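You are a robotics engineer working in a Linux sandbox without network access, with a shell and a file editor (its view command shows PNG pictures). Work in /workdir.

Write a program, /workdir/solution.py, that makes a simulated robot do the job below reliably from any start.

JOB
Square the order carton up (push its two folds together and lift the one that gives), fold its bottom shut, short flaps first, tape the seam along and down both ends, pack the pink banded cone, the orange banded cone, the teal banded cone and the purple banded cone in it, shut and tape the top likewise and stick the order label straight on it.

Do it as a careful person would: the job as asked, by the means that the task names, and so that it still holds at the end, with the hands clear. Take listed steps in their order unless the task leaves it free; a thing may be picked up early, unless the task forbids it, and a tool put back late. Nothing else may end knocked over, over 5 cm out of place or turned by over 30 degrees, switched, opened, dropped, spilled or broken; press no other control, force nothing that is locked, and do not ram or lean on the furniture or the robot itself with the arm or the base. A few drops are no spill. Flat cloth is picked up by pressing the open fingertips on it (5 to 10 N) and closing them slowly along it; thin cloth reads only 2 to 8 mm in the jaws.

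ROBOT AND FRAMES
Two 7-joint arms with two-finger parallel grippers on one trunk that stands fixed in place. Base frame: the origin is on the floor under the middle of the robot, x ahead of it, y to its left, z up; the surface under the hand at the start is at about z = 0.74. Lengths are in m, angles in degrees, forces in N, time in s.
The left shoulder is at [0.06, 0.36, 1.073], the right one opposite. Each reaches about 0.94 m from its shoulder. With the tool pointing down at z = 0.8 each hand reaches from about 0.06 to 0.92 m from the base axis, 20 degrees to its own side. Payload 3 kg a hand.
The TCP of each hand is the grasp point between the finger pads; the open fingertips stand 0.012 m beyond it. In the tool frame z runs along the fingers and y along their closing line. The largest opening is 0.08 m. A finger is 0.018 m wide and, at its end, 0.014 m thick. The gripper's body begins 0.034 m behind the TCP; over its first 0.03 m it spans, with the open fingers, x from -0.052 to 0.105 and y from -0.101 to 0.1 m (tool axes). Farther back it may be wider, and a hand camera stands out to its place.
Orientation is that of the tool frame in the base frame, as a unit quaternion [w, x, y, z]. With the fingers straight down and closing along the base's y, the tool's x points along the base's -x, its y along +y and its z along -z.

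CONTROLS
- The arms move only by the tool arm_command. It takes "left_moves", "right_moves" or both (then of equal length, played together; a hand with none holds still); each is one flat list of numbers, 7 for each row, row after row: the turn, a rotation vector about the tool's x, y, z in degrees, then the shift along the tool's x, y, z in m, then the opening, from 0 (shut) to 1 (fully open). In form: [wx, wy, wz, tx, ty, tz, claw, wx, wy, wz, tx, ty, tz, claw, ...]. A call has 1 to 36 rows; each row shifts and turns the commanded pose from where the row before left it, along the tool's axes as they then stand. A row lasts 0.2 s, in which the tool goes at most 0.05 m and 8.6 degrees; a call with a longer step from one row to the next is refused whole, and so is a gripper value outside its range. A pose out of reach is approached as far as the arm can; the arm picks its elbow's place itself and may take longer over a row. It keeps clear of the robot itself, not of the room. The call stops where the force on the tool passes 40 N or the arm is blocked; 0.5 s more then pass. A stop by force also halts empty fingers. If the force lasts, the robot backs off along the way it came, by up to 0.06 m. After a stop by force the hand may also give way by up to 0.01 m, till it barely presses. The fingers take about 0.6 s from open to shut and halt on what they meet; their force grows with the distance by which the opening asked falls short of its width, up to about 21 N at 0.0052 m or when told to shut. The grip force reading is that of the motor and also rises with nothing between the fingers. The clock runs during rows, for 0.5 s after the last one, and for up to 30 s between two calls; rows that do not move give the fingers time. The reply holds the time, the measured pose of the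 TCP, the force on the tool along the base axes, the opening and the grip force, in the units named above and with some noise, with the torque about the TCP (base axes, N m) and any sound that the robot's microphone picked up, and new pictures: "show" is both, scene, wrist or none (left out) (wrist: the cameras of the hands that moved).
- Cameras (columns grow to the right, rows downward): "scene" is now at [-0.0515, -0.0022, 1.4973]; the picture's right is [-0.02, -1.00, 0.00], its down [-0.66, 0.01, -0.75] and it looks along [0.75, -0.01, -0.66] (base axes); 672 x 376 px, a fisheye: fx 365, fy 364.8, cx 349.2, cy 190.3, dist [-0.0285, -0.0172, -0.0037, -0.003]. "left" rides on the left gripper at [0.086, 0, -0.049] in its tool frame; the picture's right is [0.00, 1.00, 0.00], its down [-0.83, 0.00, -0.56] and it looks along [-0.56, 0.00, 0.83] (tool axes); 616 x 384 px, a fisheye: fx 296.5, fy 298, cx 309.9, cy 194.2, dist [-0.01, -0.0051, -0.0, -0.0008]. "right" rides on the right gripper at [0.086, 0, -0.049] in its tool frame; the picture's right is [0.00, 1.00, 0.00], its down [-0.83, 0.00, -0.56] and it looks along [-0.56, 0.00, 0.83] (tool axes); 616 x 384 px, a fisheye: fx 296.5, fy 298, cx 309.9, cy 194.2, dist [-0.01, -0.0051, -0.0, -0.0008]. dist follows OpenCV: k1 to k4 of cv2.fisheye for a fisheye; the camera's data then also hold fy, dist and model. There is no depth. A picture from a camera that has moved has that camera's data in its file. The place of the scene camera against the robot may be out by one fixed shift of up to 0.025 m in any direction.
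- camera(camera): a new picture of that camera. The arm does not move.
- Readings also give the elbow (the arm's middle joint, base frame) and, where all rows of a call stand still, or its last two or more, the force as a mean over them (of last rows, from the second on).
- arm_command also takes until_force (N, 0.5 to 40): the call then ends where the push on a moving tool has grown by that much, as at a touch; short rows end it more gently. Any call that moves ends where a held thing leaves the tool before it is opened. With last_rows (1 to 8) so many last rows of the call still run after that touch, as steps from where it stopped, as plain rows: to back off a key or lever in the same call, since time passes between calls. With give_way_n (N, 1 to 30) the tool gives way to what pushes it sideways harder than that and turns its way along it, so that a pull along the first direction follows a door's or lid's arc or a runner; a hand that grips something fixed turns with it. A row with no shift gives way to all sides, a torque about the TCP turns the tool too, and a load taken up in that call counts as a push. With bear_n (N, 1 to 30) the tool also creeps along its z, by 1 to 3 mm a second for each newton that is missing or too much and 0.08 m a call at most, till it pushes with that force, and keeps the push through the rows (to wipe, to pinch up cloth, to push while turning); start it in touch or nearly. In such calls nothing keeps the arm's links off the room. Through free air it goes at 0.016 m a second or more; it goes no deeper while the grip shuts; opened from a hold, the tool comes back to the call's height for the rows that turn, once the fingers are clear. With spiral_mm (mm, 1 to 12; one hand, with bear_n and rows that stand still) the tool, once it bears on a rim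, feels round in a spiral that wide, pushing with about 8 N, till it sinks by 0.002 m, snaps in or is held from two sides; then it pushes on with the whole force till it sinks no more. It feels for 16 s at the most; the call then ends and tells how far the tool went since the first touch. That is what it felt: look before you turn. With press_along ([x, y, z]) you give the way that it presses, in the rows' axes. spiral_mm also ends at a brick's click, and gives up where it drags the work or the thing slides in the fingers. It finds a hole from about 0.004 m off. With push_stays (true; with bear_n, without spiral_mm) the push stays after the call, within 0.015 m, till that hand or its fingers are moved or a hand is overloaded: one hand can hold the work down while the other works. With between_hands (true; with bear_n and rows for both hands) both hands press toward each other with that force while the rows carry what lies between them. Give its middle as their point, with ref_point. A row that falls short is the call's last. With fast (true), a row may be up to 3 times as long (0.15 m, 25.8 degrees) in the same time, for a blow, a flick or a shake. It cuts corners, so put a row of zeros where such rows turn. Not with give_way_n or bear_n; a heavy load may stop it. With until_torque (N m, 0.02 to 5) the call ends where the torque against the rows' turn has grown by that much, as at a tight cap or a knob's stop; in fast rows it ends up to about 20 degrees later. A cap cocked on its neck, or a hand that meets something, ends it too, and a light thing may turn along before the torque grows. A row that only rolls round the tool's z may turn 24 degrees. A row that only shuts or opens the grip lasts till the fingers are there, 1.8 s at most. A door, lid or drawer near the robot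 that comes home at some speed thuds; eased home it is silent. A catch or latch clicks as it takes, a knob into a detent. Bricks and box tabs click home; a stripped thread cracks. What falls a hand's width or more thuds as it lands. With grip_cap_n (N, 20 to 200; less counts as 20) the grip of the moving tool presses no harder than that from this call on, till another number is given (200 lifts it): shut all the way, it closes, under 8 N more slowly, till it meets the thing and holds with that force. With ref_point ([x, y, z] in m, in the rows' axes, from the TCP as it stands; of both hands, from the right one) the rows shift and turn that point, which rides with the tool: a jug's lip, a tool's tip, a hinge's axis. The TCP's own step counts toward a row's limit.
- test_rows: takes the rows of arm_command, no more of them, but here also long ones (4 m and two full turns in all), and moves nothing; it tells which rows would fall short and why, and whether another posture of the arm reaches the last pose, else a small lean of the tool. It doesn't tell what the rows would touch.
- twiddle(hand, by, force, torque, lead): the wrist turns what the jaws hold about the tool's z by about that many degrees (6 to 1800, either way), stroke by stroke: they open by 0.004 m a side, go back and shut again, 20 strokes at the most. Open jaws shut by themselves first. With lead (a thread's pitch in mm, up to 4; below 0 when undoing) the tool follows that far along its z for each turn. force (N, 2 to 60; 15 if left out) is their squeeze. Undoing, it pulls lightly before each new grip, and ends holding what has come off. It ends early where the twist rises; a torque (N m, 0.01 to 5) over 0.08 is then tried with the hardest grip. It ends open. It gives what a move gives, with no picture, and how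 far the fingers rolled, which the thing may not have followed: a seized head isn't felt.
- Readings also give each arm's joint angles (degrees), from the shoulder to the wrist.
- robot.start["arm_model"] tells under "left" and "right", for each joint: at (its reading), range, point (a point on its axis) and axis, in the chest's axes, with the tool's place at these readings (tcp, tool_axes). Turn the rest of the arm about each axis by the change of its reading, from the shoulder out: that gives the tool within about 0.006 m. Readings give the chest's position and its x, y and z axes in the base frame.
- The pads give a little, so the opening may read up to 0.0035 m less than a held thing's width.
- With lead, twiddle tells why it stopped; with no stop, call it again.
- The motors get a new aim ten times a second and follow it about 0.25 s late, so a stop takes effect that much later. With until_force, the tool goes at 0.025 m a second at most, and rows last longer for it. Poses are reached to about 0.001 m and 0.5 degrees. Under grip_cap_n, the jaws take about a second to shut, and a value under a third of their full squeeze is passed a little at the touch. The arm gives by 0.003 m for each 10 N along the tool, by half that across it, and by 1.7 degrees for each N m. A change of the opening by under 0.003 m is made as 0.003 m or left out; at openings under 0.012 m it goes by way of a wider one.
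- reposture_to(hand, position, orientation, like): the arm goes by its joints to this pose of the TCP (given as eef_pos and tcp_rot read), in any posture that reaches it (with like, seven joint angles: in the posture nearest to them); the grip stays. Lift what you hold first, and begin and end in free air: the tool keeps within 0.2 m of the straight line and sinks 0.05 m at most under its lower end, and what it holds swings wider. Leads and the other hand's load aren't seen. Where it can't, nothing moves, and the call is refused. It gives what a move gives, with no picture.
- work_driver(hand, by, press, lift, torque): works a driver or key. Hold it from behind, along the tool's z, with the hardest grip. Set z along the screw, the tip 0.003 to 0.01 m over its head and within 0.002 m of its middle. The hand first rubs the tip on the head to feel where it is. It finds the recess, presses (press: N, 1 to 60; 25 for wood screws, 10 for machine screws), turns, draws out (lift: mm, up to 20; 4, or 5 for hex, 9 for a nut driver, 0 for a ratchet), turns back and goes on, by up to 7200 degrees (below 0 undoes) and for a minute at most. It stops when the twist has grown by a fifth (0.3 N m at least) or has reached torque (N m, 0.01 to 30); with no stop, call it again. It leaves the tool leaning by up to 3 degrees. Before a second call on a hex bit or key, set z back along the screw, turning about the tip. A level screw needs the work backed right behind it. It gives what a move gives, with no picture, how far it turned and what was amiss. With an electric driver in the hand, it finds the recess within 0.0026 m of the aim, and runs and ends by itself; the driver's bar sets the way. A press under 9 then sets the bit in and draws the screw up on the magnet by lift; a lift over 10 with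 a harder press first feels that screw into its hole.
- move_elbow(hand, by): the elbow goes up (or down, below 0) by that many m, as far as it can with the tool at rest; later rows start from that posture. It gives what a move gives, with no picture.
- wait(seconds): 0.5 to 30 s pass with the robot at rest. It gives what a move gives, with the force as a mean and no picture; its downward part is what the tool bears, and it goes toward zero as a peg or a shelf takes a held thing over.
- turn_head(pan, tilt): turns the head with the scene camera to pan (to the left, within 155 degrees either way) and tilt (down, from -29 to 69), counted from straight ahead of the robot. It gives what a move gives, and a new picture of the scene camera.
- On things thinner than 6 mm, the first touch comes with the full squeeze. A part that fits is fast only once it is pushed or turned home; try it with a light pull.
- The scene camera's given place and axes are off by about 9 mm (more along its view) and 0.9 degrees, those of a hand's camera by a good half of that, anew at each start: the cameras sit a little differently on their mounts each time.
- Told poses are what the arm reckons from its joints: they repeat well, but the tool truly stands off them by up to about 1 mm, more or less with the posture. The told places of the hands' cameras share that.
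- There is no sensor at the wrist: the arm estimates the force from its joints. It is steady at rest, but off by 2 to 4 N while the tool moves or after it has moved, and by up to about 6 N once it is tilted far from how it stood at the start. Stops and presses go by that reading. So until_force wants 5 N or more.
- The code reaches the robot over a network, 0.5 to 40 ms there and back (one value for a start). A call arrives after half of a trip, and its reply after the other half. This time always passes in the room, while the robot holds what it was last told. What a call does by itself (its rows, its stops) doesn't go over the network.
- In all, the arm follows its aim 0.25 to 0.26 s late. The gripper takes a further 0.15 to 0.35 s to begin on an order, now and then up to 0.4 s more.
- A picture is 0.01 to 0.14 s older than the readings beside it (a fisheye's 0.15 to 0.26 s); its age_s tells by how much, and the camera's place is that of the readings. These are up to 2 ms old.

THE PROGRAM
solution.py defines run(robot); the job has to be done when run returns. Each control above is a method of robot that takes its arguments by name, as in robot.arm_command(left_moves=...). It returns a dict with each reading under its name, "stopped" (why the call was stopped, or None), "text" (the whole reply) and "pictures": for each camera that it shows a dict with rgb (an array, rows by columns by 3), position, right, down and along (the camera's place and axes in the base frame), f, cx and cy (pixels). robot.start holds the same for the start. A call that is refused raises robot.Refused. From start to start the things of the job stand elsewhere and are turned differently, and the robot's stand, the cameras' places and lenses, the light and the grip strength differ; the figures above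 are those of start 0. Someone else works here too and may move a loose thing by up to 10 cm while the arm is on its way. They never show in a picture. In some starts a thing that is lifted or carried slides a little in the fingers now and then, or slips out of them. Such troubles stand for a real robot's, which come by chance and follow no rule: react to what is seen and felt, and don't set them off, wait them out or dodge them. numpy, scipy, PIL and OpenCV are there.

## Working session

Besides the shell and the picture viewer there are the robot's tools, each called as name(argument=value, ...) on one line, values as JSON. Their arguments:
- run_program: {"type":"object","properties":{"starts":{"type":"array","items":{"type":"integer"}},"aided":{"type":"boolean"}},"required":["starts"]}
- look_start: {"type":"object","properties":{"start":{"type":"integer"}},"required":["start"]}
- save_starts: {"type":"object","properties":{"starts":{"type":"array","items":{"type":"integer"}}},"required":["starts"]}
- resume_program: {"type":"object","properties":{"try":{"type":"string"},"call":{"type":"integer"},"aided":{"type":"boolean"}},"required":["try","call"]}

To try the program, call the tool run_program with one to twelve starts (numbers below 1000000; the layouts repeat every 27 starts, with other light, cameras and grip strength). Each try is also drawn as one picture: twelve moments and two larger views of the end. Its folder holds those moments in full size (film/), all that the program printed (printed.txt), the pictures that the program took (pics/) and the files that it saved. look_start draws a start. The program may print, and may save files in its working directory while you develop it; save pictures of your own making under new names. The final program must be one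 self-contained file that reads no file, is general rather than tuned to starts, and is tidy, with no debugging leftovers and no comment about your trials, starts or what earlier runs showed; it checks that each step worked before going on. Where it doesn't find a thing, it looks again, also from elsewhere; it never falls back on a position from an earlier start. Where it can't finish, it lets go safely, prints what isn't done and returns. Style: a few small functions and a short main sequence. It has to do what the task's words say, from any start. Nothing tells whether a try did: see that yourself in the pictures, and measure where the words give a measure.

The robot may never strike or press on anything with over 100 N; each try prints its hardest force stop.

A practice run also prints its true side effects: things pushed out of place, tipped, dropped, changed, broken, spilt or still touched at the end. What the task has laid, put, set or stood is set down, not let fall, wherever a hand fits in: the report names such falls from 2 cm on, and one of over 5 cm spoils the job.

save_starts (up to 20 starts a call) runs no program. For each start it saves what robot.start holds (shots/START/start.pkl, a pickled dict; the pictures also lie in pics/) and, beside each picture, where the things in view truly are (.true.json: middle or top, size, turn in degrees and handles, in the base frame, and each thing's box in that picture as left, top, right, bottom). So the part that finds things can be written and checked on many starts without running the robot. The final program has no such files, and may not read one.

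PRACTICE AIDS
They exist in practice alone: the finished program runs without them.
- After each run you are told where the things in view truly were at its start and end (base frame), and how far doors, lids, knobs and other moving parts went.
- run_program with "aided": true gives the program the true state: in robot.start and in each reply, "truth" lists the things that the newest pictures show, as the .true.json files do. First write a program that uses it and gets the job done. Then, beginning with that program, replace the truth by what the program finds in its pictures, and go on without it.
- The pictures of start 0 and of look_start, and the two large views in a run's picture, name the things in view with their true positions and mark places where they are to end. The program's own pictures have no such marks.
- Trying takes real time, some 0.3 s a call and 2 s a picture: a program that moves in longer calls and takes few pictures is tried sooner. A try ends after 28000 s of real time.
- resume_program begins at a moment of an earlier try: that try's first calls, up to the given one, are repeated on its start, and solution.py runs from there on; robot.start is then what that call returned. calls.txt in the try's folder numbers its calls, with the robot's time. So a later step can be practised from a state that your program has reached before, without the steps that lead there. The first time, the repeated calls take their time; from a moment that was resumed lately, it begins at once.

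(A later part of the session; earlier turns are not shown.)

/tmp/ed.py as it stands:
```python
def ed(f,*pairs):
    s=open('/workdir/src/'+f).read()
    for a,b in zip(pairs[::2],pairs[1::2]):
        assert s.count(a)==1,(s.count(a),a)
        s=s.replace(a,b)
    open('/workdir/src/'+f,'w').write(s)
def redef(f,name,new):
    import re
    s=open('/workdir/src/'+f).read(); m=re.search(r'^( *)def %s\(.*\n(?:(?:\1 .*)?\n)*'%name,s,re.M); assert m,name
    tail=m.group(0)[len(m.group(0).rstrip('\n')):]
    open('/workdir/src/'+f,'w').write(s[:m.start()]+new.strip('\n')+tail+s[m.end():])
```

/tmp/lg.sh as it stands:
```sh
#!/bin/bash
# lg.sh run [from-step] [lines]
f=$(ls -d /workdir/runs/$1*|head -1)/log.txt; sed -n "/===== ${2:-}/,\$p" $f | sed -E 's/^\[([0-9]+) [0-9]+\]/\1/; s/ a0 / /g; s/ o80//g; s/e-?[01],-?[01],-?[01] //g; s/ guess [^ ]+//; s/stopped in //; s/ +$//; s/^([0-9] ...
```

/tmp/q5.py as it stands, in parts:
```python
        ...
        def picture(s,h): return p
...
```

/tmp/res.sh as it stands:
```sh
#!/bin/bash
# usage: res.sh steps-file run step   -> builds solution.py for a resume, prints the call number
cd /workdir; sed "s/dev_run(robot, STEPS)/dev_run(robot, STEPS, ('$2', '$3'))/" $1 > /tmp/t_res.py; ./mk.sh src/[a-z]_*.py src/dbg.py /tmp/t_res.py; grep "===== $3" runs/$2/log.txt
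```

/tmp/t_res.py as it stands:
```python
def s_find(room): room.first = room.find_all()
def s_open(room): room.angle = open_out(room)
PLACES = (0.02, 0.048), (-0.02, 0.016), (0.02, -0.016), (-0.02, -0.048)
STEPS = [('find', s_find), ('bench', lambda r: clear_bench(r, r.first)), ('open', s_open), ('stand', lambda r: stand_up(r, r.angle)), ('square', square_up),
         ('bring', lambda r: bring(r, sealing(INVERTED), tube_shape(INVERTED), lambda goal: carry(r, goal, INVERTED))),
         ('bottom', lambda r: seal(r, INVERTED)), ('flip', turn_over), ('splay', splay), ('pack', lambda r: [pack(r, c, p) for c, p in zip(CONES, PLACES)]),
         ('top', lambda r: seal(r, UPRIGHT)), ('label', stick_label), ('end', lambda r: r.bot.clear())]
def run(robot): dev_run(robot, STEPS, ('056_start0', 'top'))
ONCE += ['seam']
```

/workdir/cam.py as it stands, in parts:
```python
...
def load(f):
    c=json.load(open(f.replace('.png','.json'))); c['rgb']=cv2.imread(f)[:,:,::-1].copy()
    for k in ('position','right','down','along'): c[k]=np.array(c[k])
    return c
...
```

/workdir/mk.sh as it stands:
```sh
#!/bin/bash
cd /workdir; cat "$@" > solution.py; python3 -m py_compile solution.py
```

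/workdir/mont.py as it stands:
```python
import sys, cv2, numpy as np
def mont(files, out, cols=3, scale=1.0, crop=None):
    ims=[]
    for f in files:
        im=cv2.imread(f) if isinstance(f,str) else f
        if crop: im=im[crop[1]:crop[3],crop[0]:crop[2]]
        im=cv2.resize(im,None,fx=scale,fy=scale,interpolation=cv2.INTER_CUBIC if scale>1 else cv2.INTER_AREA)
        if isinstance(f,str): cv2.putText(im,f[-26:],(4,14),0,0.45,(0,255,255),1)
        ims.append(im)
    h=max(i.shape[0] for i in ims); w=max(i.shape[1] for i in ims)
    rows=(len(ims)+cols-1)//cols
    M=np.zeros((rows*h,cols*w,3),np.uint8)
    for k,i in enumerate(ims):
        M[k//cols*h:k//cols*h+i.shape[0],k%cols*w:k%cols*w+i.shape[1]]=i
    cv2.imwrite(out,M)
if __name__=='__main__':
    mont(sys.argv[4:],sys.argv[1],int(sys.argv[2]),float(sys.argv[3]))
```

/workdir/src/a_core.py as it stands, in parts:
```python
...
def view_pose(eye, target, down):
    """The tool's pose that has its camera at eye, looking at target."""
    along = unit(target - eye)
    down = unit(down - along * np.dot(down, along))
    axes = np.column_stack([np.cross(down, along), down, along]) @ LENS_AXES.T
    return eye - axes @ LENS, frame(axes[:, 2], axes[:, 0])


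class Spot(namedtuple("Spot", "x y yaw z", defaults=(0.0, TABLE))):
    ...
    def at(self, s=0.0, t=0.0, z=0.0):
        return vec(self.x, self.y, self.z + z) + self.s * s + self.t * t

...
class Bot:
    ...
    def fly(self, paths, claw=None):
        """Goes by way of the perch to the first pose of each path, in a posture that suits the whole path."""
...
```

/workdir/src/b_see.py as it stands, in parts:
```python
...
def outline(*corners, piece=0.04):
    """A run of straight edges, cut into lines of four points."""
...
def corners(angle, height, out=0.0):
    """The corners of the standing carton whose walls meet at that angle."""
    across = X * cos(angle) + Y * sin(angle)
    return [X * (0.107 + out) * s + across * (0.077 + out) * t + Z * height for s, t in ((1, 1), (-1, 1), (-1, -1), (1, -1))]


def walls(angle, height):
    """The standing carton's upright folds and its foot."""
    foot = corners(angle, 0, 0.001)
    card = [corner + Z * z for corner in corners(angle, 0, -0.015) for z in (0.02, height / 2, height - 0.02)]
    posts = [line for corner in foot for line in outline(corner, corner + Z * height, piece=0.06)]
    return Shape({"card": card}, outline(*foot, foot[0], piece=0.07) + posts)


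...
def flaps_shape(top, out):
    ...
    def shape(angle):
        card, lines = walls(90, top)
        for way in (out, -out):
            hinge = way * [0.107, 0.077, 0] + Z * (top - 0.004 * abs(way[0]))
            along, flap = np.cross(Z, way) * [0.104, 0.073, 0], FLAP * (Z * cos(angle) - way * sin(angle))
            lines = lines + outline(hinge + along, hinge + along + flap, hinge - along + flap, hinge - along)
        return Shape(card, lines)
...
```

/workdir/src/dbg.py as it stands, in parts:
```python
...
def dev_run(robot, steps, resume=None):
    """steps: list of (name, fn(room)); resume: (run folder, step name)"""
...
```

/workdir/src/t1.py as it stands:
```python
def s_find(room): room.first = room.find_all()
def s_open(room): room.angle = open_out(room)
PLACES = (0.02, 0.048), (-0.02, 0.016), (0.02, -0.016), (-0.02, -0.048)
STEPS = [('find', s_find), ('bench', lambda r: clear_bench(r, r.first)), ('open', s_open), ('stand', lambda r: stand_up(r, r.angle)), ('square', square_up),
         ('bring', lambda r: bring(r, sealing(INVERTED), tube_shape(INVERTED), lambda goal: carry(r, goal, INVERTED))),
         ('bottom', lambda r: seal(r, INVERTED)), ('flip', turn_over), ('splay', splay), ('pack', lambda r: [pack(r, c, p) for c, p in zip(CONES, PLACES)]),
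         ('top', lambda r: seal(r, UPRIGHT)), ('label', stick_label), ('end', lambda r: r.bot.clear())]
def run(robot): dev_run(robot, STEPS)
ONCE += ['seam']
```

```bash
cd /workdir; cat src/e_steps.py src/f_seal.py
```

```text
# ---------------------------------------------------------------- the steps

BENCH = Spot(0.56, 0.06, 10)     # where both arms work best on the carton, if there is room


def must(condition, what):
    if not condition:
        raise Failed(what)


def attempts(what, count=3):
    """Tries to be left by a return or break once the step has worked."""
    yield from range(count)
    raise Failed(what)


def between(start, end, count):
    return [start.toward(end, part) for part in np.linspace(0, 1, count + 1)[1:]]


def lift_for(room, body, start, end):
    """How high a body must be carried from one spot to another."""
    tries = np.array([[*spot[:3], 0] for spot in between(start, end, 10)])
    return 0.025 if room.gaps(spread_out(body, tries), ["edge"]).min() > 0.012 else 0.092


def pick_cone(room, colour, height, choices, goal):
    """Takes a cone by its yarn, with the choice of the tool's axes that suits best, and lifts it."""
    bot = room.bot

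    def tightness(axes):
        gap = room.gaps(start.at(z=height) + HAND @ axes.T, [colour, "edge"]).min()
        return np.exp(-min(gap, 0.02) / 0.009) + room.strain(vec(*start[:3], 0)[None], {"right": [(Z * 0.19, axes)]})[0]

    for _ in attempts("the %s cone could not be taken" % colour, 4):
        start = room.spots[colour]
        axes = min(choices, key=lambda axes: round(tightness(axes), 1))
        bot.fly({"right": [(start.at(z=0.19), axes), (start.at(z=height), axes), (goal.at(z=0.2), axes)]}, claw=0.85)
        spot = room.approach(colour, "right", lambda spot: (spot.at(z=0.14), axes))
        if not spot.near(start, 0.03, 180) or not bot.move({"right": (spot.at(z=height), axes)}, until_force=7):
            continue
        if 0.025 < bot.grip("right", 0) < 0.045 and bot.shift({"right": Z * 0.115}) and bot.opening("right") > 0.025:
            return axes
        bot.grip("right", 0.85)


def put_cone(bot, pose, claw, height):
    """Carries the held cone at that height over its place and lowers it there; False if it was lost on the way."""
    over = raised(pose, height)
    up = raised(bot.aim["right"], over[0][2] - bot.aim["right"][0][2])
    held = bot.move({"right": [up, over, raised(pose, 0.03)]}) and bot.opening("right") > 0.025
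    if held:
        bot.move({"right": raised(pose, -0.001)}, until_force=6)
    bot.grip("right", claw)
    bot.shift({"right": Z * height})
    return held


def free_places(room, pictures):
    """Bare places on the table's right end, apart from each other."""
    grid, places = level_grid(TABLE, 0.01, (room.spots["edge"].x, 0.85), (-0.8, -0.3)), []
    bare = np.nan_to_num([picture.sample(grid, "wood") for picture in pictures]).max(0)
    free = (ndimage.distance_transform_edt(np.pad(blur(bare, 1) > 0.5, 1))[1:-1, 1:-1] > 5) & (grid[..., 1] < -0.46)
    for point in sorted(grid[free], key=lambda point: np.linalg.norm((point[:2] - (0.52, -0.47)) * (1, 1.5))):
        others = places + [room.spots[colour] for colour in CONES]
        if not any(other.near(Spot(*point[:2]), 0.105, 180) for other in others):
            places.append(Spot(*point[:2]))
    return places


def clear_bench(room, pictures):
    """Stands the cones aside, out of the way of the work on the carton."""
    choices = [rot(Z, turn) @ frame(-Z, -X) for turn in (0, 30, -30, 60, -60, 90, -90)]
    choices += [rot(Z, turn) @ slanted(X, 62, -X) for turn in (25, 0, 50)]
    places, colours = free_places(room, pictures), [colour for colour in CONES if room.spots[colour].y > -0.46]
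    must(len(places) >= len(colours), "there is no room to stand the cones aside")
    for colour, place in zip(sorted(colours, key=lambda colour: room.spots[colour].x + room.spots[colour].y), places):
        for _ in attempts("the %s cone could not be stood aside" % colour):
            axes = pick_cone(room, colour, 0.075, choices, place)
            if put_cone(room.bot, (place.at(z=0.075), axes), 0.85, 0.12):
                room.spots[colour] = place
                break


def slide_flat(room):
    """Slides the flat carton, under two fingertips, to where both its folds can be reached."""
    bot, touch = room.bot, tip_pose(Z * 0.017, frame(-Z, -X))
    for _ in attempts("the flat carton could not be slid into the open", 5):
        spot = room.look("carton", SEARCH["carton"][0]).spot
        goal, cost = room.plan(OPENING, spot, FLAT)
        if cost(spot) < cost(goal) + 0.15:
            return spot
        hand = "left" if spot.y + goal.y > 0 else "right"
        bot.fly({hand: [spot.pose(raised(touch, 0.1)), goal.pose(touch)]}, claw=1)
        bot.move({hand: spot.pose(touch)}, step=0.03)
        if bot.press({hand: -Z}, 10, 2500, 0.02):
            pressed = spot.local(bot.aim[hand][0]), touch[1]
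            bot.move({hand: [place.pose(pressed) for place in between(spot, goal, 4)]}, step=0.015, turn=3)
            room.spots["carton"] = goal


def open_out(room):
    """Pushes the flat carton's folds together and lifts the right one."""
    bot = room.bot
    for _ in attempts("the carton would not open"):
        spot = slide_flat(room)
        ready, touch = spot.paths(fold_paths([2], 0.01)), spot.paths(fold_paths([2], 0))
        bot.fly(joined(above(ready, 0.12), ready, spot.paths(fold_paths([80], 0))), claw=1)
        bot.move(above(ready, 0.02))
        if bot.move(ready, until_force=10) and bot.move(touch, step=0.004) and \
                bot.press({"left": -spot.t, "right": spot.t}, 24, 2800, 0.025):
            pushed = Spot(*(spot.at() + bot.aim["right"][0] - touch["right"][0][0])[:2], spot.yaw)
            for angles, gap, step in (((6, 10, 14), 0, 0.002), ((20, 30, 40, 50, 60, 65, 70, 75, 80), 0, 0.005), ((55,), 0.035, 0.008)):
                bot.move({"right": pushed.paths(fold_paths(angles, gap))["right"]}, step=step)
        bot.shift({"left": spot.t * 0.016, "right": -spot.t * 0.016})
        room.spots["carton"] = spot.shifted(t=-0.008)
        angle = room.look("carton", lying_shape, (2, 60)).angle
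        if angle > 24:
            return angle


def stand_up(room, angle):
    """Takes the opened carton by a bottom flap and stands it bottom up where it is to be squared."""
    bot = room.bot
    wish = room.plan(sealing(INVERTED), BENCH)[0]
    goal = room.plan(SQUARING, Spot(wish.x, wish.y, -10))[0].shifted(turn=90 - diagonal(angle)[1])
    for _ in attempts("the opened carton could not be taken"):
        spot = room.spots["carton"]
        hand = "right" if spot.yaw < 40 * spot.y else "left"
        path = [spot.pose(pinch_pose(angle, SIDE[hand], *off)) for off in ((0.05, 0.09), (0.05, 0), (0, 0))]
        swing = [spot.pose(pose) for pose in stand_path(angle, SIDE[hand])]
        hanging = spot.shifted(-0.062 + 0.076 * sin(angle), 0.076 - 0.076 * cos(angle), 90)
        hold = hanging.local(swing[-1][0]) - Z * 0.015, rot(Z, -hanging.yaw) @ swing[-1][1]
        bot.fly({hand: path + swing[::3] + [place.pose(hold) for place in between(hanging, goal, 3)]}, claw=0.6)
        if bot.move({hand: path}, until_force=10) and 0.0015 < bot.grip(hand, 0) < 0.007:
            break
        bot.move({hand: path[::-1]}, claw=0.6)
        angle = room.look("carton", lying_shape, (15, 60)).angle
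    bot.move({hand: swing}, step=0.03)
    lift = lift_for(room, footprint(corners(angle, 0)), hanging, goal)
    bot.move({hand: [place.pose(raised(hold, lift)) for place in [hanging] + between(hanging, goal, 3)]}, step=0.03, turn=5)
    bot.move({hand: goal.pose(raised(hold, -0.002))}, until_force=6)
    bot.grip(hand, 0.5)
    bot.shift({hand: Z * 0.06})
    room.spots["carton"] = goal


def square_up(room):
    """Presses the standing carton's first folds together, past square, till it stays square by itself."""
    bot, past = room.bot, 138
    for attempt in attempts("the carton would not stay square", 5):
        spot, angle = room.look("carton", tube_shape(INVERTED), (20, 120))[:2]
        if angle > 83:
            return
        past += (88 - angle) * (attempt > 0)
        start = spot.shifted(turn=diagonal(angle)[1] - 90)
        end = room.plan(SQUARED, Spot(start.x, start.y, -28))[0]
        ready = pair(raised(corner_pose(angle, 0.04), 0.14), corner_pose(angle, 0.04))
        bot.fly(joined(start.paths(ready), end.paths(pair(corner_pose(125)))), claw=0)
        bot.move(start.paths(ready))
        bot.move(start.paths(pair(corner_pose(angle, 0.005))), step=0.015)
        bot.move(start.paths(pair(corner_pose(70))), step=0.005)
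        bot.move(start.paths(pair(corner_pose(120))), step=0.008)
        bot.move(joined(*[place.paths(pair(corner_pose(120))) for place in between(start, end, 4)]), step=0.02, turn=4)
        bot.move(end.paths(pair(corner_pose(past))), step=0.005)
        bot.move(end.paths(pair(corner_pose(80, 0.01), corner_pose(80, 0.04))), step=0.01)
        room.spots["carton"] = end.shifted(turn=90 - diagonal(90)[1])


def transport(room, goal, height, roll=0):
    """Clasps the carton by its long walls and sets it down at the goal; the hands start rolled by roll and end upright."""
    bot, spot = room.bot, room.spots["carton"]
    lift = max(lift_for(room, BOX, spot, goal), 0.1 * bool(roll))
    landing = INVERTED - height if roll else height
    ready = spot.paths(joined(clasp(0.32, 0.04, roll), clasp(height, 0.022, roll)))
    way = joined(*[place.paths(clasp(height + lift, -0.009, roll * (1 - n / 12)))
                   for n, place in enumerate([spot] + between(spot, goal, 12))])
    bot.fly(joined(ready, {hand: path[::3] for hand, path in way.items()}), claw=1)
    if bot.move(ready) and bot.move(spot.paths(clasp(height, -0.009, roll)), step=0.005):
        bot.move(joined(way, goal.paths(clasp(landing + 0.025, -0.009))), step=0.02, turn=6)
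        bot.move(goal.paths(clasp(landing - 0.003, -0.009)), until_force=7)
        room.spots["carton"] = goal
    bot.shift({hand: -0.03 * axes[:, 2] for hand, (_, axes) in bot.aim.items()}, step=0.006)


def carry(room, goal, top):
    """Takes the open carton by a long flap and sets it down at the goal."""
    bot, spot = room.bot, room.spots["carton"]
    hold, lift = (vec(0, -0.077, top + 0.057), frame(-Z, -X)), lift_for(room, BOX, spot, goal)
    bot.fly({"right": [spot.pose(raised(hold, 0.07)), goal.pose(hold)]}, claw=0.7)
    if bot.move({"right": spot.pose(hold)}, until_force=7) and 0.0015 < bot.grip("right", 0) < 0.007:
        bot.move({"right": [place.pose(raised(hold, lift)) for place in [spot] + between(spot, goal, 4)]}, step=0.02, turn=4)
        bot.move({"right": goal.pose(hold)}, until_force=6)
        room.spots["carton"] = goal
    bot.grip("right", 0.5)


def bring(room, need, shape, mover, wish=BENCH):
    """Finds the carton and, unless it stands well enough, has mover(goal) take it to where the need is met."""
    for _ in attempts("the carton could not be brought to a good place", 4):
        spot = room.look("carton", shape).spot
        goal, cost = room.plan(need, wish)
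        if cost(spot) < cost(goal) + 0.12 and need.yaws[0] - 3 < spot.yaw < need.yaws[1] + 3:
            return spot
        mover(goal)


def flap_angle(room, top, out, **options):
    """Finds the carton and how far its short or long upper flaps are folded inward."""
    return room.look("carton", flaps_shape(top, out), (-80, 110), **options).angle


def fold_short(room, top):
    """Folds the short flaps so far in that they stay level."""
    bot = room.bot
    for attempt in attempts("the short flaps would not stay folded", 4):
        angle, spot = flap_angle(room, top, X), room.spots["carton"]
        if angle > 85.5:
            return
        ready, most = short_pose(top, angle, 1, 0.012), 171 + 4 * attempt
        fold = [short_pose(top, a, 1) for a in [*np.linspace(angle, most, 15), most, most, most, 140, 120, 90]]
        bot.fly(spot.paths(pair(raised(ready, 0.035), ready, *fold[::4])), claw=1)
        if bot.move(spot.paths(pair(ready)), until_force=10):
            bot.move(spot.paths(pair(*fold, raised(fold[-1], 0.1))), step=0.02)


def fold_long(room, top, angle):
    """Shuts the long flaps and leaves the right hand holding both of them down; False if they don't lie flat."""
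    bot, spot = room.bot, room.spots["carton"]
    point, axes = long_pose(top, angle, 1, 0.015)
    fold = [long_pose(top, a, 1) for a in np.linspace(angle, 90, 12)] + [long_pose(top, 90, 1, -0.004)]
    across = [pin_pose(top, *place, 30, 0.002) for place in ((0, -0.039, 90), (0.045, -0.02, 100), (0.045, 0, 115))]
    bot.fly(spot.paths(joined(pair((point - 0.09 * axes[:, 2] + Z * 0.04, axes), *fold[::4]), {"right": across})), claw=1)
    if not (bot.move(spot.paths(pair((point, axes))), step=0.03) and bot.move(spot.paths(pair(*fold)), step=0.02)):
        return False
    bot.move(spot.paths({"left": [pin_pose(top, 0, 0.043, -90, 38, -0.008)], "right": across[:1]}), step=0.01)
    bot.move(spot.paths({"right": across[1:]}), step=0.01, turn=4)
    bot.move({"right": spot.pose(pin_pose(top, 0.045, 0, 115, 30, -0.011))}, step=0.005)
    bot.pinning = "right"
    bot.move(spot.paths({"left": [pin_pose(top, 0, t, -90, 38, up) for t, up in ((0.06, 0.03), (0.15, 0.12))]}))
    return flap_angle(room, top, Y, hands=["left"], reach=0.03) > 80


def take_gun(room):
    bot, hover = room.bot, handle_pose(0.22, 0.09)
    for _ in attempts("the tape gun could not be taken"):
        bot.fly(room.spots["gun"].paths({"left": [hover, handle_pose()]}), claw=0.8)
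        spot = room.approach("gun", "left", lambda spot: spot.pose(hover))
        bot.move({"left": spot.pose(handle_pose(0.05))})
        if bot.move({"left": spot.pose(handle_pose())}, until_force=8) and 0.018 < bot.grip("left", 0) < 0.026:
            bot.move({"left": spot.pose(handle_pose(0.1))}, step=0.02)
            if bot.move({"left": spot.pose(handle_pose(0.3))}) and bot.opening("left") > 0.018:
                return
        bot.grip("left", 0.8)


def gun_slip(bot):
    """How far the gun has slid and drooped in the left hand, as the camera there sees its roll of tape."""
    picture, (point, axes) = bot.picture("left"), bot.pose("left")

    def score(tries, size):
        turns = Rotation.from_euler("y", tries[:, 2:3], degrees=True).as_matrix() @ axes.T
        hubs, width = HUB + tries[:, None, :3] * [1, 1, 0], 0.0002 + 0.006 * size
        band, beside = (point + np.hstack([ring(hubs, 0.038 + way, 72), ring(hubs, 0.0535 - way, 72)]) @ turns
                        for way in (width, -width))
        step = np.linalg.norm(picture.sample(band) - picture.sample(beside), axis=-1)
        marks = step / (step + 0.3) + picture.sample(band, "tape")
        return np.nansum(marks, 1) / (np.isfinite(marks).sum(1) + 5)

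    best = anneal(score, vec(-0.03, -0.004, -5, 0), vec(0.03, 0.004, 35, 0), 2000)
    must(bot.opening("left") > 0.018 and score(best[None], 0.3)[0] > 0.8, "the tape gun is not in the hand")
    return {"slide": best[0], "droop": best[2]}


def put_gun(room):
    bot, spot = room.bot, room.spots["gun"]
    bot.fly(spot.paths({"left": [handle_pose(0.3), handle_pose()]}))
    ahead = -gun_slip(bot)["slide"]
    bot.move({"left": spot.pose(handle_pose(0.11, ahead))})
    bot.move({"left": spot.pose(handle_pose(0.001, ahead))}, step=0.01)
    bot.grip("left", 0.8)
    bot.shift({"left": Z * 0.1})


def run_tape(room, top):
    """Rolls tape up the near wall, along the seam and down the far wall, and cuts it by tipping the gun."""
    bot, spot, slip = room.bot, room.spots["carton"], {}

    def poses(*places):
        return {"left": [spot.pose(roller_pose(top, *place, **slip)) for place in places]}

    way_in = (-0.02, 0.06, 0, 0.16), (-0.06, 0.04, 0, 0.04), (-0.135, 0.03, -3), (-0.135, -0.05, -3)
    bot.fly(poses(*way_in, (0, 0.01, 15), (0.116, -0.045, 52)))
    slip = gun_slip(bot)
    bot.move(poses(*way_in))
    bot.move(poses((-0.126, -0.05, -3)), step=0.005)
    bot.press({"left": spot.s}, 4.5, 1200, 0.03, lever=ROLLER)
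    spot = spot.shifted((bot.aim["left"][0] - poses((-0.1135, -0.05, -3))["left"][0][0]) @ spot.s)
    corner = [(-0.104 - 0.009 * cos(a), 0.011 * sin(a) - 0.001, 12 * a / 90) for a in (30, 60, 90)]
    bot.move(poses((-0.1135, -0.005, -3), *corner, (-0.09, 0.011, 12), (-0.08, 0.016, 12)), step=0.005)
    bot.press({"left": -Z}, 7, 2700, 0.014)
    spot = spot.shifted(z=bot.aim["left"][0][2] - poses((-0.08, 0.0095, 12))["left"][0][0][2])
    side_pin = [room.spots["carton"].pose(pin_pose(top, 0, -0.058, 90, 38, up)) for up in (0.02, -0.011, 0.06)]
    bot.move({"right": [raised(bot.aim["right"], 0.025), side_pin[0]]})
    bot.move({"right": side_pin[1]}, step=0.01)
    bot.move(poses((0, 0.0095, 15), (0.09, 0.0095, 35), (0.105, 0.0095, 42)), step=0.008)
    corner = [(0.105 + 0.01 * sin(a), 0.0095 * cos(a), 42 + a / 9) for a in (30, 60, 90)]
    bot.move(poses(*corner, (0.116, -0.045, 52)), step=0.005)
    bot.move(poses((0.116, -0.045, 36)), turn=3)
    bot.move(poses((0.135, -0.05, 40)), step=0.005)
    bot.move(poses((0.135, 0.05, 25), (0.02, 0.08, 0, 0.16)), step=0.02)
    bot.move({"right": side_pin[2]})
    bot.pinning = None


def tape_on_top(room, top):
    """Whether the last pictures show tape all along the seam of a top at that height."""
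    seam = room.spots["carton"].place(lattice(np.linspace(-0.095, 0.095, 12), (-0.006, 0.006), top + 0.002))
    return np.nanmean([picture.sample(seam, "tape") for picture in room.pictures]) > 0.8


def seal(room, top):
    """Shuts and tapes the carton's upper end, short flaps first."""
    for _ in attempts("the seam could not be taped"):
        angle = flap_angle(room, top, Y)
        if angle < 30:
            fold_short(room, top)
        if fold_long(room, top, angle):
            take_gun(room)
            run_tape(room, top)
            put_gun(room)
        room.bot.pinning = None
        room.look("carton", shut_shape(top))
        if tape_on_top(room, top):
            return


def turn_over(room):
    """Turns the carton bottom down, onto a place where its top can be sealed."""
    top = sealing(UPRIGHT)
    need = Need(joined(top.paths, FLIPPING.paths), top.body, top.yaws)
    for _ in attempts("the carton could not be turned over"):
        transport(room, room.plan(need, room.spots["carton"])[0], 0.117, -180)
        room.look("carton", tube_shape(UPRIGHT))
        if not tape_on_top(room, INVERTED):
            break
    bring(room, top, tube_shape(UPRIGHT), lambda goal: carry(room, goal, UPRIGHT), room.spots["carton"])


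def splay(room):
    """Bends the top flaps outward, out of the packing hand's way."""
    bot, spot = room.bot, room.spots["carton"]
    for pose, most, rest in ((long_pose, -105, -50), (short_pose, -60, -20)):
        ready = pose(UPRIGHT, 0, -1, 0.008)
        bend = [pose(UPRIGHT, angle, -1) for angle in [*range(0, most - 1, -15), most + 20, rest]]
        bot.fly(spot.paths(pair(raised(ready, 0.07), *bend[::3])), claw=1)
        bot.move(spot.paths(pair(ready, *bend, raised(bend[-1], 0.08))), step=0.02)
    must(flap_angle(room, UPRIGHT, Y) < -35, "the top flaps would not stay open")


def pack(room, colour, place):
    """Stands a cone at that place (s, t) in the carton."""
    bot, (axes, pose) = room.bot, packing_poses(*place)
    for _ in attempts("the %s cone could not be packed" % colour):
        spot = room.spots["carton"]
        pick_cone(room, colour, 0.086, [rot(Z, spot.yaw) @ axes], spot)
        if put_cone(bot, spot.pose(pose), 0.56, 0.21):
            del room.spots[colour]
            return


def take_label(room):
    """Peels the label off its feeder by the end that stands proud."""
    bot, end = room.bot, vec(-0.053, 0, 0.082)
    for _ in attempts("the label could not be taken"):
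        path = [label_pose(end + off, 35) for off in (Z * 0.1 - X * 0.06, -X * 0.05, 0)]
        bot.fly(joined(room.spots["label"].paths({"right": path}), room.spots["carton"].paths({"right": lay_path()})), claw=0.4)
        spot = room.approach("label", "right", lambda spot: spot.pose(path[0]))
        bot.move({"right": spot.pose(path[1])})
        bot.move({"right": spot.pose(path[2])}, step=0.01)
        bot.grip("right", 0)
        bot.move({"right": [spot.pose(label_pose(end + (s, 0, z), 35)) for s, z in ((-0.01, 0.01), (-0.03, 0.05))]}, step=0.005)
        bot.move({"right": spot.pose(label_pose(end + (-0.05, 0, 0.19), 35))}, step=0.01)
        if bot.opening("right") > 0.0002:
            return


def stick_label(room):
    """Rolls the label down on the carton's top, beside the tape, and presses it on."""
    bot = room.bot
    room.spots["lane"] = room.spots["label"]
    spot = bring(room, LABELLING, shut_shape(UPRIGHT), lambda goal: transport(room, goal, 0.09), room.spots["carton"])
    take_label(room)
    lay = lay_path()
    bot.move(spot.paths({"right": [raised(lay[0], 0.07), raised(lay[0], 0.02)]}), step=0.02, turn=4)
    bot.move(spot.paths({"right": lay}), step=0.005)
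    bot.grip("right", 0.2)
    away = [label_pose(vec(s, -0.037, UPRIGHT + z), dip) for s, z, dip in ((-0.055, 0.036, 52), (-0.075, 0.042, 55), (-0.09, 0.062, 55))]
    bot.move(spot.paths({"right": away}), step=0.005)
    taps = [tip_pose(vec(s, -0.037, UPRIGHT + z), frame(-Z, -Y)) for s in (0.04, 0, -0.04) for z in (0.03, -0.001, 0.03)]
    bot.move(spot.paths({"right": [raised(away[-1], 0.04), raised(taps[0], 0.04)]}), claw=0)
    bot.move(spot.paths({"right": taps}), step=0.01)
    room.spots["label"] = spot.shifted(0, -0.037)
    stuck = room.look("label", stuck_shape).spot
    must(stuck.near(room.spots["carton"].shifted(0, -0.037), 0.03, 6), "the label is not straight")
```

```bash
cd /workdir; cat /tmp/pa.py; cat > /tmp/e1.py <<'E'
import sys; sys.path.insert(0,'/tmp')
from ed import *
ed('b_see.py','''        card, lines = walls(90, top)
        for way in (out, -out):''','''        (card, lines), rim = walls(90, top), corners(90, top + 0.001, 0.001)
        lines = lines + outline(*rim, rim[0], piece=0.07)
        for way in (out, -out):''')
ed('f_seal.py','171 + 4 * attempt','174 + 3 * attempt','reach=0.03) > 80','reach=0.03) > 70')
E
python3 /tmp/e1.py; /tmp/res.sh src/t1.py 056_start0 top; ls runs | tail -14
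```

```text
_f=flaps_shape
def flaps_shape(top,out):
    rim=corners(90,top+.001,.001)
    def shape(a):
        s=_f(top,out)(a); return Shape(s.patches,s.lines+outline(*rim,rim[0],piece=.07))
    return shape
===== top after call 363
047_start23
047_start25
047_start26
047_start6
048_start0
049_start0
050_start0
051_start0
052_start0
053_start0
054_start0
055_start0
056_start0
057_start0
```

resume_program(try="056_start0", call=363, aided=true)

```text
start 0: the program ran to its end; ended at 899 s after 149 calls; force stops 0; side effects: none; picture: runs/058_start0/film.png
truly, at the start (base frame, m): pink banded cone middle [0.464, -0.086, 0.787], turned -110.0 degrees; order carton inside top [0.523, 0.246, 0.818], turned -102.0 degrees; orange banded cone middle [0.514, -0.206, 0.787], turned 45.0 degrees; teal banded cone middle [0.559, -0.075, 0.787], turned 72.0 degrees; purple banded cone middle [0.384, -0.12, 0.787], turned 94.0 degrees; order label middle [0.684, -0.153, 0.815], turned -90.0 degrees; label feeder middle [0.71, -0.153, 0.777], turned -90.0 degrees; order carton left bottom flap middle [0.49, 0.284, 0.748], turned to 0.0 degrees (shut 90.0, open 0.0); order carton left wall middle [0.583, 0.264, 0.748], turned to 2.0 degrees (shut 90.0, open 0.0); red tape gun middle [0.549, 0.434, 0.769], turned 1.0 degrees; order carton front bottom flap middle [0.48, 0.255, 0.742], turned to 0.0 degrees (shut 90.0, open 0.0); order carton left top flap middle [0.676, 0.244, 0.748], turned to 0.0 degrees (shut 90.0, open 0.0); order carton front top flap middle [0.673, 0.214, 0.742], turned to 0.0 degrees (shut 90.0, open 0.0); order carton back wall middle [0.545, 0.088, 0.751], turned to 178.0 degrees (shut 90.0, open 0.0); order carton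 back bottom flap middle [0.449, 0.109, 0.751], turned to 0.0 degrees (shut 90.0, open 0.0); order carton right bottom flap middle [0.446, 0.079, 0.744], turned to -0.0 degrees (shut 90.0, open 0.0)
truly, at the end (base frame, m): order carton middle [0.487, 0.093, 0.802], turned -2.0 degrees; order label middle [0.487, -0.022, 0.865], turned -93.0 degrees; order carton front top flap middle [0.485, 0.055, 0.863], turned to 90.1 degrees (shut 90.0, open 0.0); order carton back top flap middle [0.479, -0.022, 0.863], turned to 90.3 degrees (shut 90.0, open 0.0); order carton right top flap middle [0.551, 0.015, 0.859], turned to 90.0 degrees (shut 90.0, open 0.0); order carton left top flap middle [0.413, 0.017, 0.859], turned to 90.0 degrees (shut 90.0, open 0.0); order carton back wall middle [0.477, -0.061, 0.802], turned to 88.4 degrees (shut 90.0, open 0.0)
truly, parts that move: order carton left bottom flap turns from 90 (shut) to 0 (open) degrees: 0 at the start, 0 to 89.7 on the way, 89.7 at the end; order carton left wall turns from 90 (shut) to 0 (open) degrees: 2 at the start, 2 to 92.3 on the way, 91.6 at the end; order carton front bottom flap turns from 90 (shut) to 0 (open) degrees: 0 at the start, 0 to 90.1 on the way, 90 at the end; order carton left top flap turns from 90 (shut) to 0 (open) degrees: 0 at the start, -23.2 to 91.1 on the way, 90 at the end; order carton front top flap turns from 90 (shut) to 0 (open) degrees: 0 at the start, -48.9 to 90.4 on the way, 90.1 at the end; order carton back wall turns from 90 (shut) to 0 (open) degrees: 178 at the start, 87.7 to 178 on the way, 88.4 at the end; order carton back bottom flap turns from 90 (shut) to 0 (open) degrees: 0 at the start, 0 to 90 on the way, 90 at the end; order carton right bottom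 flap turns from 90 (shut) to 0 (open) degrees: -0 at the start, -0 to 89.8 on the way, 89.7 at the end
again the short flaps would not stay folded
again the carton could not be brought to a good place
```

```bash
cd /workdir; /tmp/lg.sh 058 top 150
```

```text
===== top after call 363
  fit flap_angle/look [45, 46] card 484,0,-5.7 a-49 c0.74 s0.56 true 484,3,-4.6 btf=-49 bw=88 ftf=-49 ltf=-23 lw=92 rtf=-26 rw=92
  fit flap_angle/look [47, 48] card 484,-0,-5.5 a-26 c0.75 s0.53 true 484,3,-4.6 btf=-49 bw=88 ftf=-49 ltf=-23 lw=92 rtf=-26 rw=92
384 fold_short | l 686,-36,907 F-3,0,2 | r 283,36,906 F-1,3,0
385 fold_short | l 595,-27,970 F-3,-1,0 | r 373,27,970 F-1,2,-4
AGAIN the short flaps would not stay folded
  fit flap_angle/look [49, 50] card 483,1,-5.6 a90 c1.00 s0.52 true 484,3,-4.6 btf=-49 bw=88 ftf=-49 ltf=86 lw=92 rtf=89 rw=92
398 fold_long | l 499,148,887 F-4,3,3 | r 468,-147,887 F2,3,-3
399 fold_long | l 489,49,879 e1,-2,4 a1 F-3,3,15 | r 479,-47,878 e0,2,3 F2,4,7
400 fold_long | l 490,48,880 e2,-3,8 F-2,-2,21 | r 479,-43,884 e0,1,2 F1,0,4
401 fold_long | r 530,-9,883 F-2,0,0
402 fold_long | r 530,-9,879 e0,0,10 F-6,-4,23
403 fold_long | l 499,157,1000 F-3,1,3
  fit flap_angle/look [51] card 483,3,-5.3 a85 c0.92 s0.48 true 485,4,-5.1 btf=90 bw=88 fbf=90 ftf=90 ltf=91 lw=92 rbf=90 rtf=91 rw=92
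412 take_gun/approach | l 599,418,990 F-2,0,2 o64
  fit take_gun/approach [52] red 694,389,1.6 c1.00 s0.66
415 take_gun | l 511,417,820 F-2,-1,2 o64
416 take_gun | l 511,417,770 F-3,0,1 o64
417 take_gun | l 511,417,770 F-3,0,1 o22
418 take_gun | l 511,418,870 F-3,0,-4 o22
419 take_gun | l 511,418,1070 F-2,-1,-4 o22
  slip -0.1 mm 28.7 deg
425 run_tape | l 307,20,993 F-3,4,-1 o22 T0.25
426 run_tape | l 316,20,993 F-5,3,-2 o22 T0.32
427 run_tape/press | l 320,19,993 F-4,2,-2 o22 T0.21
428 run_tape/press | l 322,18,993 F-3,4,-3 o22 T0.33
429 run_tape/press | l 326,18,993 a1 F-8,2,-2 o22 T-0.02
430 run_tape/press | l 328,18,993 a1 F-7,4,-3 o22 T-0.20
431 run_tape/press | l 329,18,993 a1 F-9,3,-2 o22 T-0.34
432 run_tape/press | l 329,18,993 a1 F-8,2,-2 o22 T-0.38
433 run_tape | l 412,10,1064 F-4,1,-4 o22 T0.37  heard: rip
434 run_tape/press | l 412,10,1062 F-4,2,2 o22 T0.52  heard: rip
435 run_tape/press | l 412,11,1062 e1,0,2 F-3,2,3 o22 T0.49
436 run_tape | r 477,-62,900 a1 F1,4,-2
437 run_tape | r 477,-62,879 e0,0,10 F-4,0,27
439 run_tape | l 686,-15,1033 a1 F-5,4,3 o22 T-0.08
440 run_tape | l 725,-19,959 a1 F-1,2,-2 o22 T0.58  heard: rip
441 run_tape | l 682,-15,988 a1 F-1,2,-4 o22 T0.83  heard: snap
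442 run_tape | l 712,-18,977 F-2,3,-4 o22 T0.43
443 run_tape | l 488,164,1128 F-2,3,-3 o22 T0.36
444 run_tape | r 477,-62,940 F2,2,-2
  slip -0.5 mm 29.9 deg
450 put_gun | l 511,417,880 F-2,0,-3 o22
451 put_gun | l 511,418,772 F-5,0,3 o22
452 put_gun | l 511,417,771 F-3,-1,2 o64
453 put_gun | l 511,418,871 F-1,-1,0 o64
  fit seal/look [55, 56] card 486,2,-5.0 a90 c0.83 s0.45 true 486,4,-5.1 btf=90 bw=88 ftf=90 ltf=90 lw=92 rtf=90 rw=92
===== label after call 461
  fit bring/look [57, 58] card 485,2,-5.1 a90 c0.89 s0.45 true 486,4,-5.1 btf=90 bw=88 ftf=90 ltf=90 lw=92 rtf=90 rw=92
  plan stick_label/bring 483,15,-1.5 cost 0.09 here 0.28
474 transport | l 495,116,832 F-3,2,1 | r 475,-112,831 F2,3,-4
475 transport | l 494,93,832 e2,9,1 F-4,21,3 | r 478,-89,832 e1,-8,0 F0,-14,-2
476 transport | l 486,107,856 e2,9,-1 F-3,19,0 | r 481,-77,853 e1,-9,-3 a1 F1,-12,-6
477 transport | l 487,107,832 e2,9,4 F-3,4,3 | r 482,-77,831 e1,-9,3 F3,2,-2 STOP row 1 (right hand): the force on the tool changed by as muc
478 transport | l 487,136,835 F-4,3,3 | r 481,-106,836 F2,5,-4
AGAIN the carton could not be brought to a good place
  fit bring/look [59, 60] card 484,14,-2.3 a90 c0.92 s0.45 true 484,16,-1.7 btf=90 bw=88 ftf=90 ltf=90 lw=92 rtf=90 rw=92
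  plan stick_label/bring 483,15,-1.5 cost 0.09 here 0.10
490 take_label/approach | r 571,-156,922 F3,4,-2 o32
  fit take_label/approach [61] white slate 684,-155,0.2 c1.00 s0.85
493 take_label | r 581,-155,822 F2,2,-3 o32
494 take_label | r 630,-156,822 F0,2,-2 o32
495 take_label | r 630,-156,827 e-1,-1,5 a1 F-1,1,8 o5
496 take_label | r 600,-155,872 F2,3,-3 o0
497 take_label | r 581,-156,1012 F2,2,-3 o0
498 stick_label | r 464,-23,959 F3,2,-1 o0
499 stick_label | r 440,-22,895 F3,3,0 o0
500 stick_label | r 440,-22,895 F2,3,-2 o16
501 stick_label | r 393,-20,925 F1,3,-2 o16
502 stick_label | r 524,-25,944 F1,1,-2 o0
503 stick_label | r 443,-22,905 F0,4,0 o0
  fit stick_label/look [62, 63] white 487,-25,-2.3 a90 c1.00 s0.80
===== end after call 511
```

View /workdir/runs/058_start0/film.png

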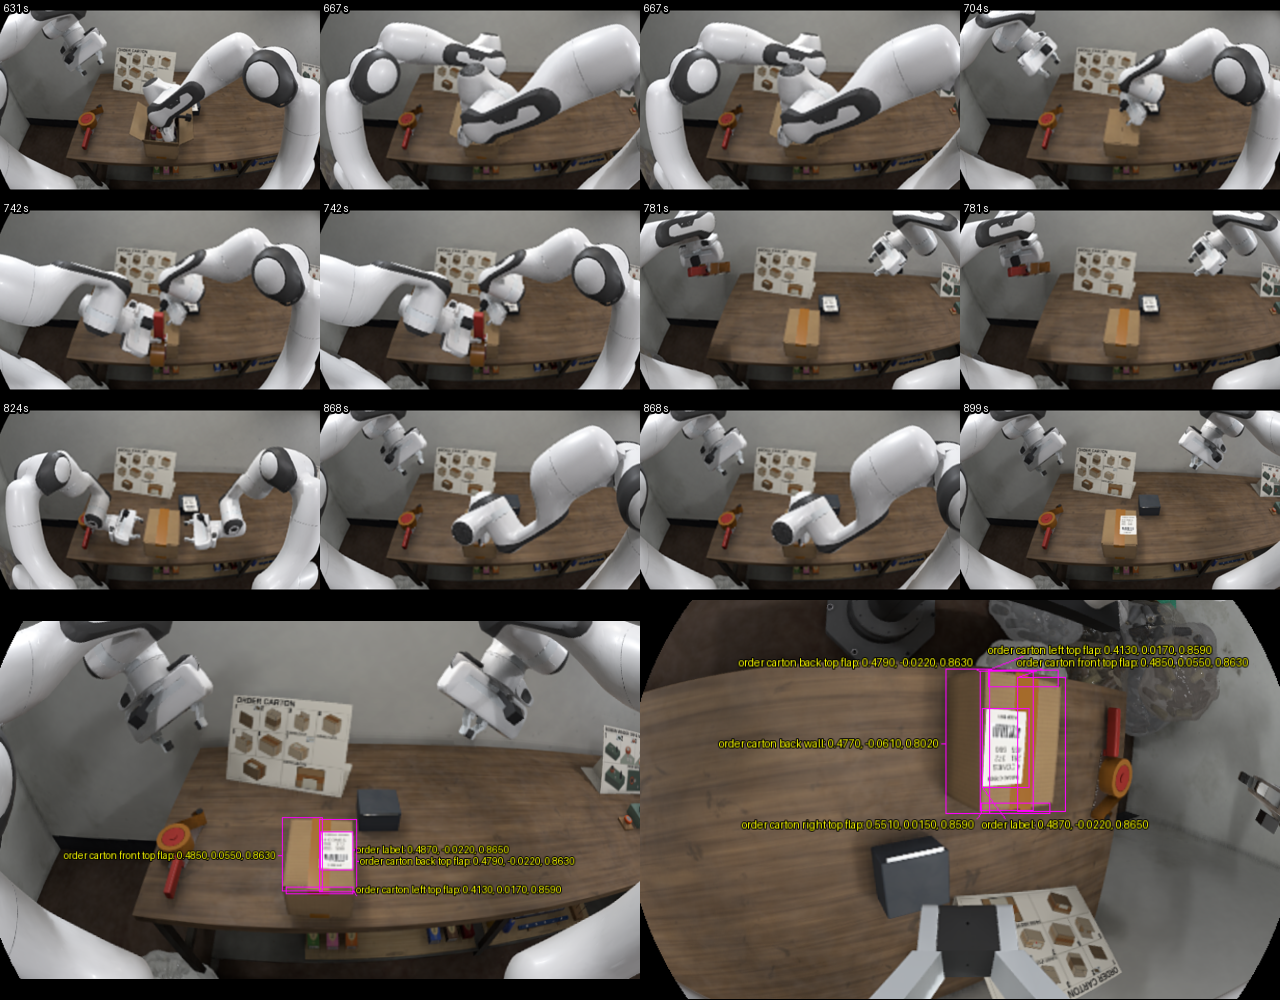

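```bash
cd /workdir; ls runs/058_start0 runs/058_start0/film; ls v | head -50; ls dev
```

```text
runs/058_start0:
calls.txt
f046.pkl
f048.pkl
f050.pkl
f051.pkl
f052.pkl
f056.pkl
f058.pkl
f060.pkl
f061.pkl
f063.pkl
film
film.png
log.txt
p045_flap_angle.look_left.pkl
p046_flap_angle.look_right.pkl
p047_flap_angle.look_left.pkl
p048_flap_angle.look_right.pkl
p049_flap_angle.look_left.pkl
p050_flap_angle.look_right.pkl
p051_flap_angle.look_left.pkl
p052_take_gun.approach_left.pkl
p053_gun_slip.gun_slip_left.pkl
p054_gun_slip.gun_slip_left.pkl
p055_seal.look_left.pkl
p056_seal.look_right.pkl
p057_bring.look_left.pkl
p058_bring.look_right.pkl
p059_bring.look_left.pkl
p060_bring.look_right.pkl
p061_take_label.approach_right.pkl
p062_stick_label.look_left.pkl
p063_stick_label.look_right.pkl
pics
printed.txt
solution.py
st_end.pkl
st_label.pkl
st_top.pkl

runs/058_start0/film:
00_631s.png
01_667s.png
02_667s.png
03_704s.png
04_742s.png
05_742s.png
06_781s.png
07_781s.png
08_824s.png
09_868s.png
10_868s.png
11_899s.png
a.png
b.png
base.py
dbg.py
e1.py
e10.py
e11.py
e12.py
e13.py
e14.py
e15.py
e16.py
e17.py
e18.py
e19.py
e2.py
e20.py
e21.py
e22.py
e23.py
e24.py
e25.py
e26.py
e27.py
e28.py
e29.py
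e3.py
e4.py
e5.py
e6.py
e7.py
e8.py
e9.py
kin.py
off.py
s1.py
s2.py
s3.py
start.py
steps.py
```

```bash
cd /workdir; cat > /tmp/v1.py <<'E'
import pickle,sys,numpy as np
from PIL import Image
r='runs/058_start0/'
a=Image.open(r+'film/06_781s.png'); print(a.size)
W,H=a.size
c=a.crop((int(W*.35),int(H*.45),int(W*.7),H)).resize((640,560),Image.LANCZOS)
ims=[Image.fromarray(pickle.load(open(r+n,'rb'))['data']['rgb']) for n in ('p062_stick_label.look_left.pkl','p063_stick_label.look_right.pkl','p061_take_label.approach_right.pkl')]
o=Image.new('RGB',(1260,950)); o.paste(c,(0,0)); o.paste(ims[0],(640,0)); o.paste(ims[1],(640,384)); o.paste(ims[2],(0,565)); o.save('v/a.png')
E
python3 /tmp/v1.py; cat /tmp/lib.py
```

```text
(640, 400)
import pickle, glob, sys, time, os
os.chdir('/workdir'); sys.path.append('/workdir')
for f in sorted(glob.glob('/workdir/src/[a-z]_*.py')): exec(compile(open(f).read(), f, 'exec'))
np.set_printoptions(precision=4, suppress=True, linewidth=200)
from mont import mont

def loadp(f, b=None):
    d = pickle.load(open(f, 'rb')); h = d['hand']; p = Picture(d['data'], d['mount'] if b is None else b.mount[h], d.get('white', 0) if b is None else b.white[h]); p.truth = d['truth']; p.hand = h; return p
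class Fake:
    def __init__(s): s.mount = {h: np.zeros(6) for h in SIDE}; s.white = {}
def bgr(a): return np.ascontiguousarray(np.clip(np.nan_to_num(a), 0, 255).astype(np.uint8)[..., ::-1])
def draw(p, items, k=1):
    im = cv2.resize(bgr(p.data['rgb']), None, fx=k, fy=k, interpolation=cv2.INTER_CUBIC)
    for shape, spot in items:
        for l in shape.lines: cv2.polylines(im, [np.int32(((p.pixels(spot.place(l)) + .5) * k - .5) * 16)], False, (0, 255, 0), 1, cv2.LINE_AA, 4)
    return im
```

View /workdir/v/a.png

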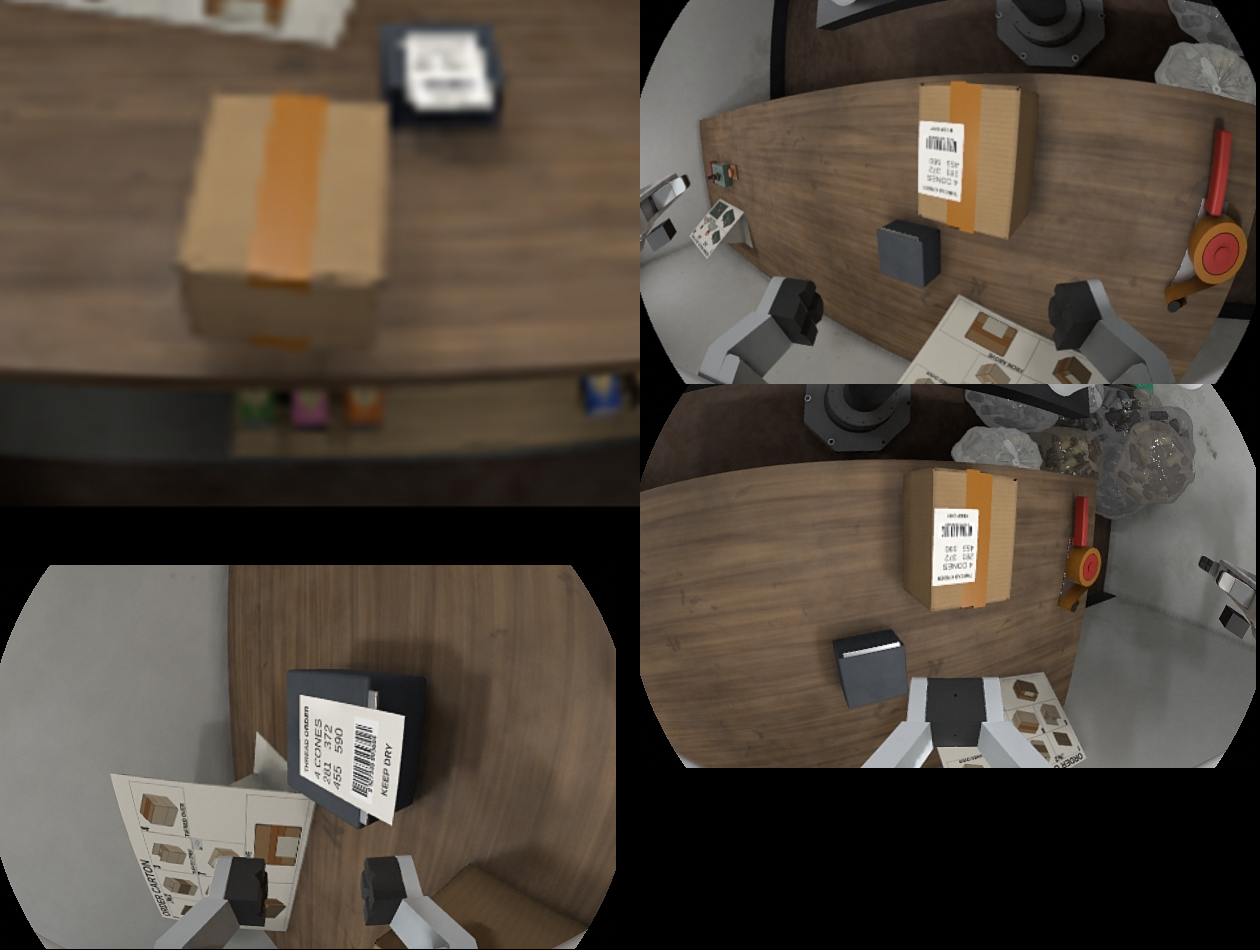

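```bash
cd /workdir; cat > /tmp/t2.py <<'E'
def s_ends(room):
    bot=room.bot; spot=room.spots['carton']; L=room.spots['leaflet']
    for k,(eye,tg,dn) in enumerate(((spot.at(-0.26,0.0,0.22),spot.at(-0.107,0,0.06),-Z),(spot.at(0.24,0.12,0.25),spot.at(0.107,0,0.06),-Z),(L.at(-0.2,0.1,0.3),L.at(0.05,0.1,0.1),-Z),(L.at(-0.2,-0.1,0.3),L.at(0.05,-0.1,0.1),-Z))):
        bot.fly({'left':view_pose(eye,tg,dn if k<2 else X)}); bot.picture('left')
    pickle.dump((tuple(spot),tuple(L)),open('spots.pkl','wb'))
STEPS=[('end',s_ends)]
def run(robot): dev_run(robot, STEPS)
E
/tmp/res.sh /tmp/t2.py 058_start0 end
```

```text
===== end after call 511
```

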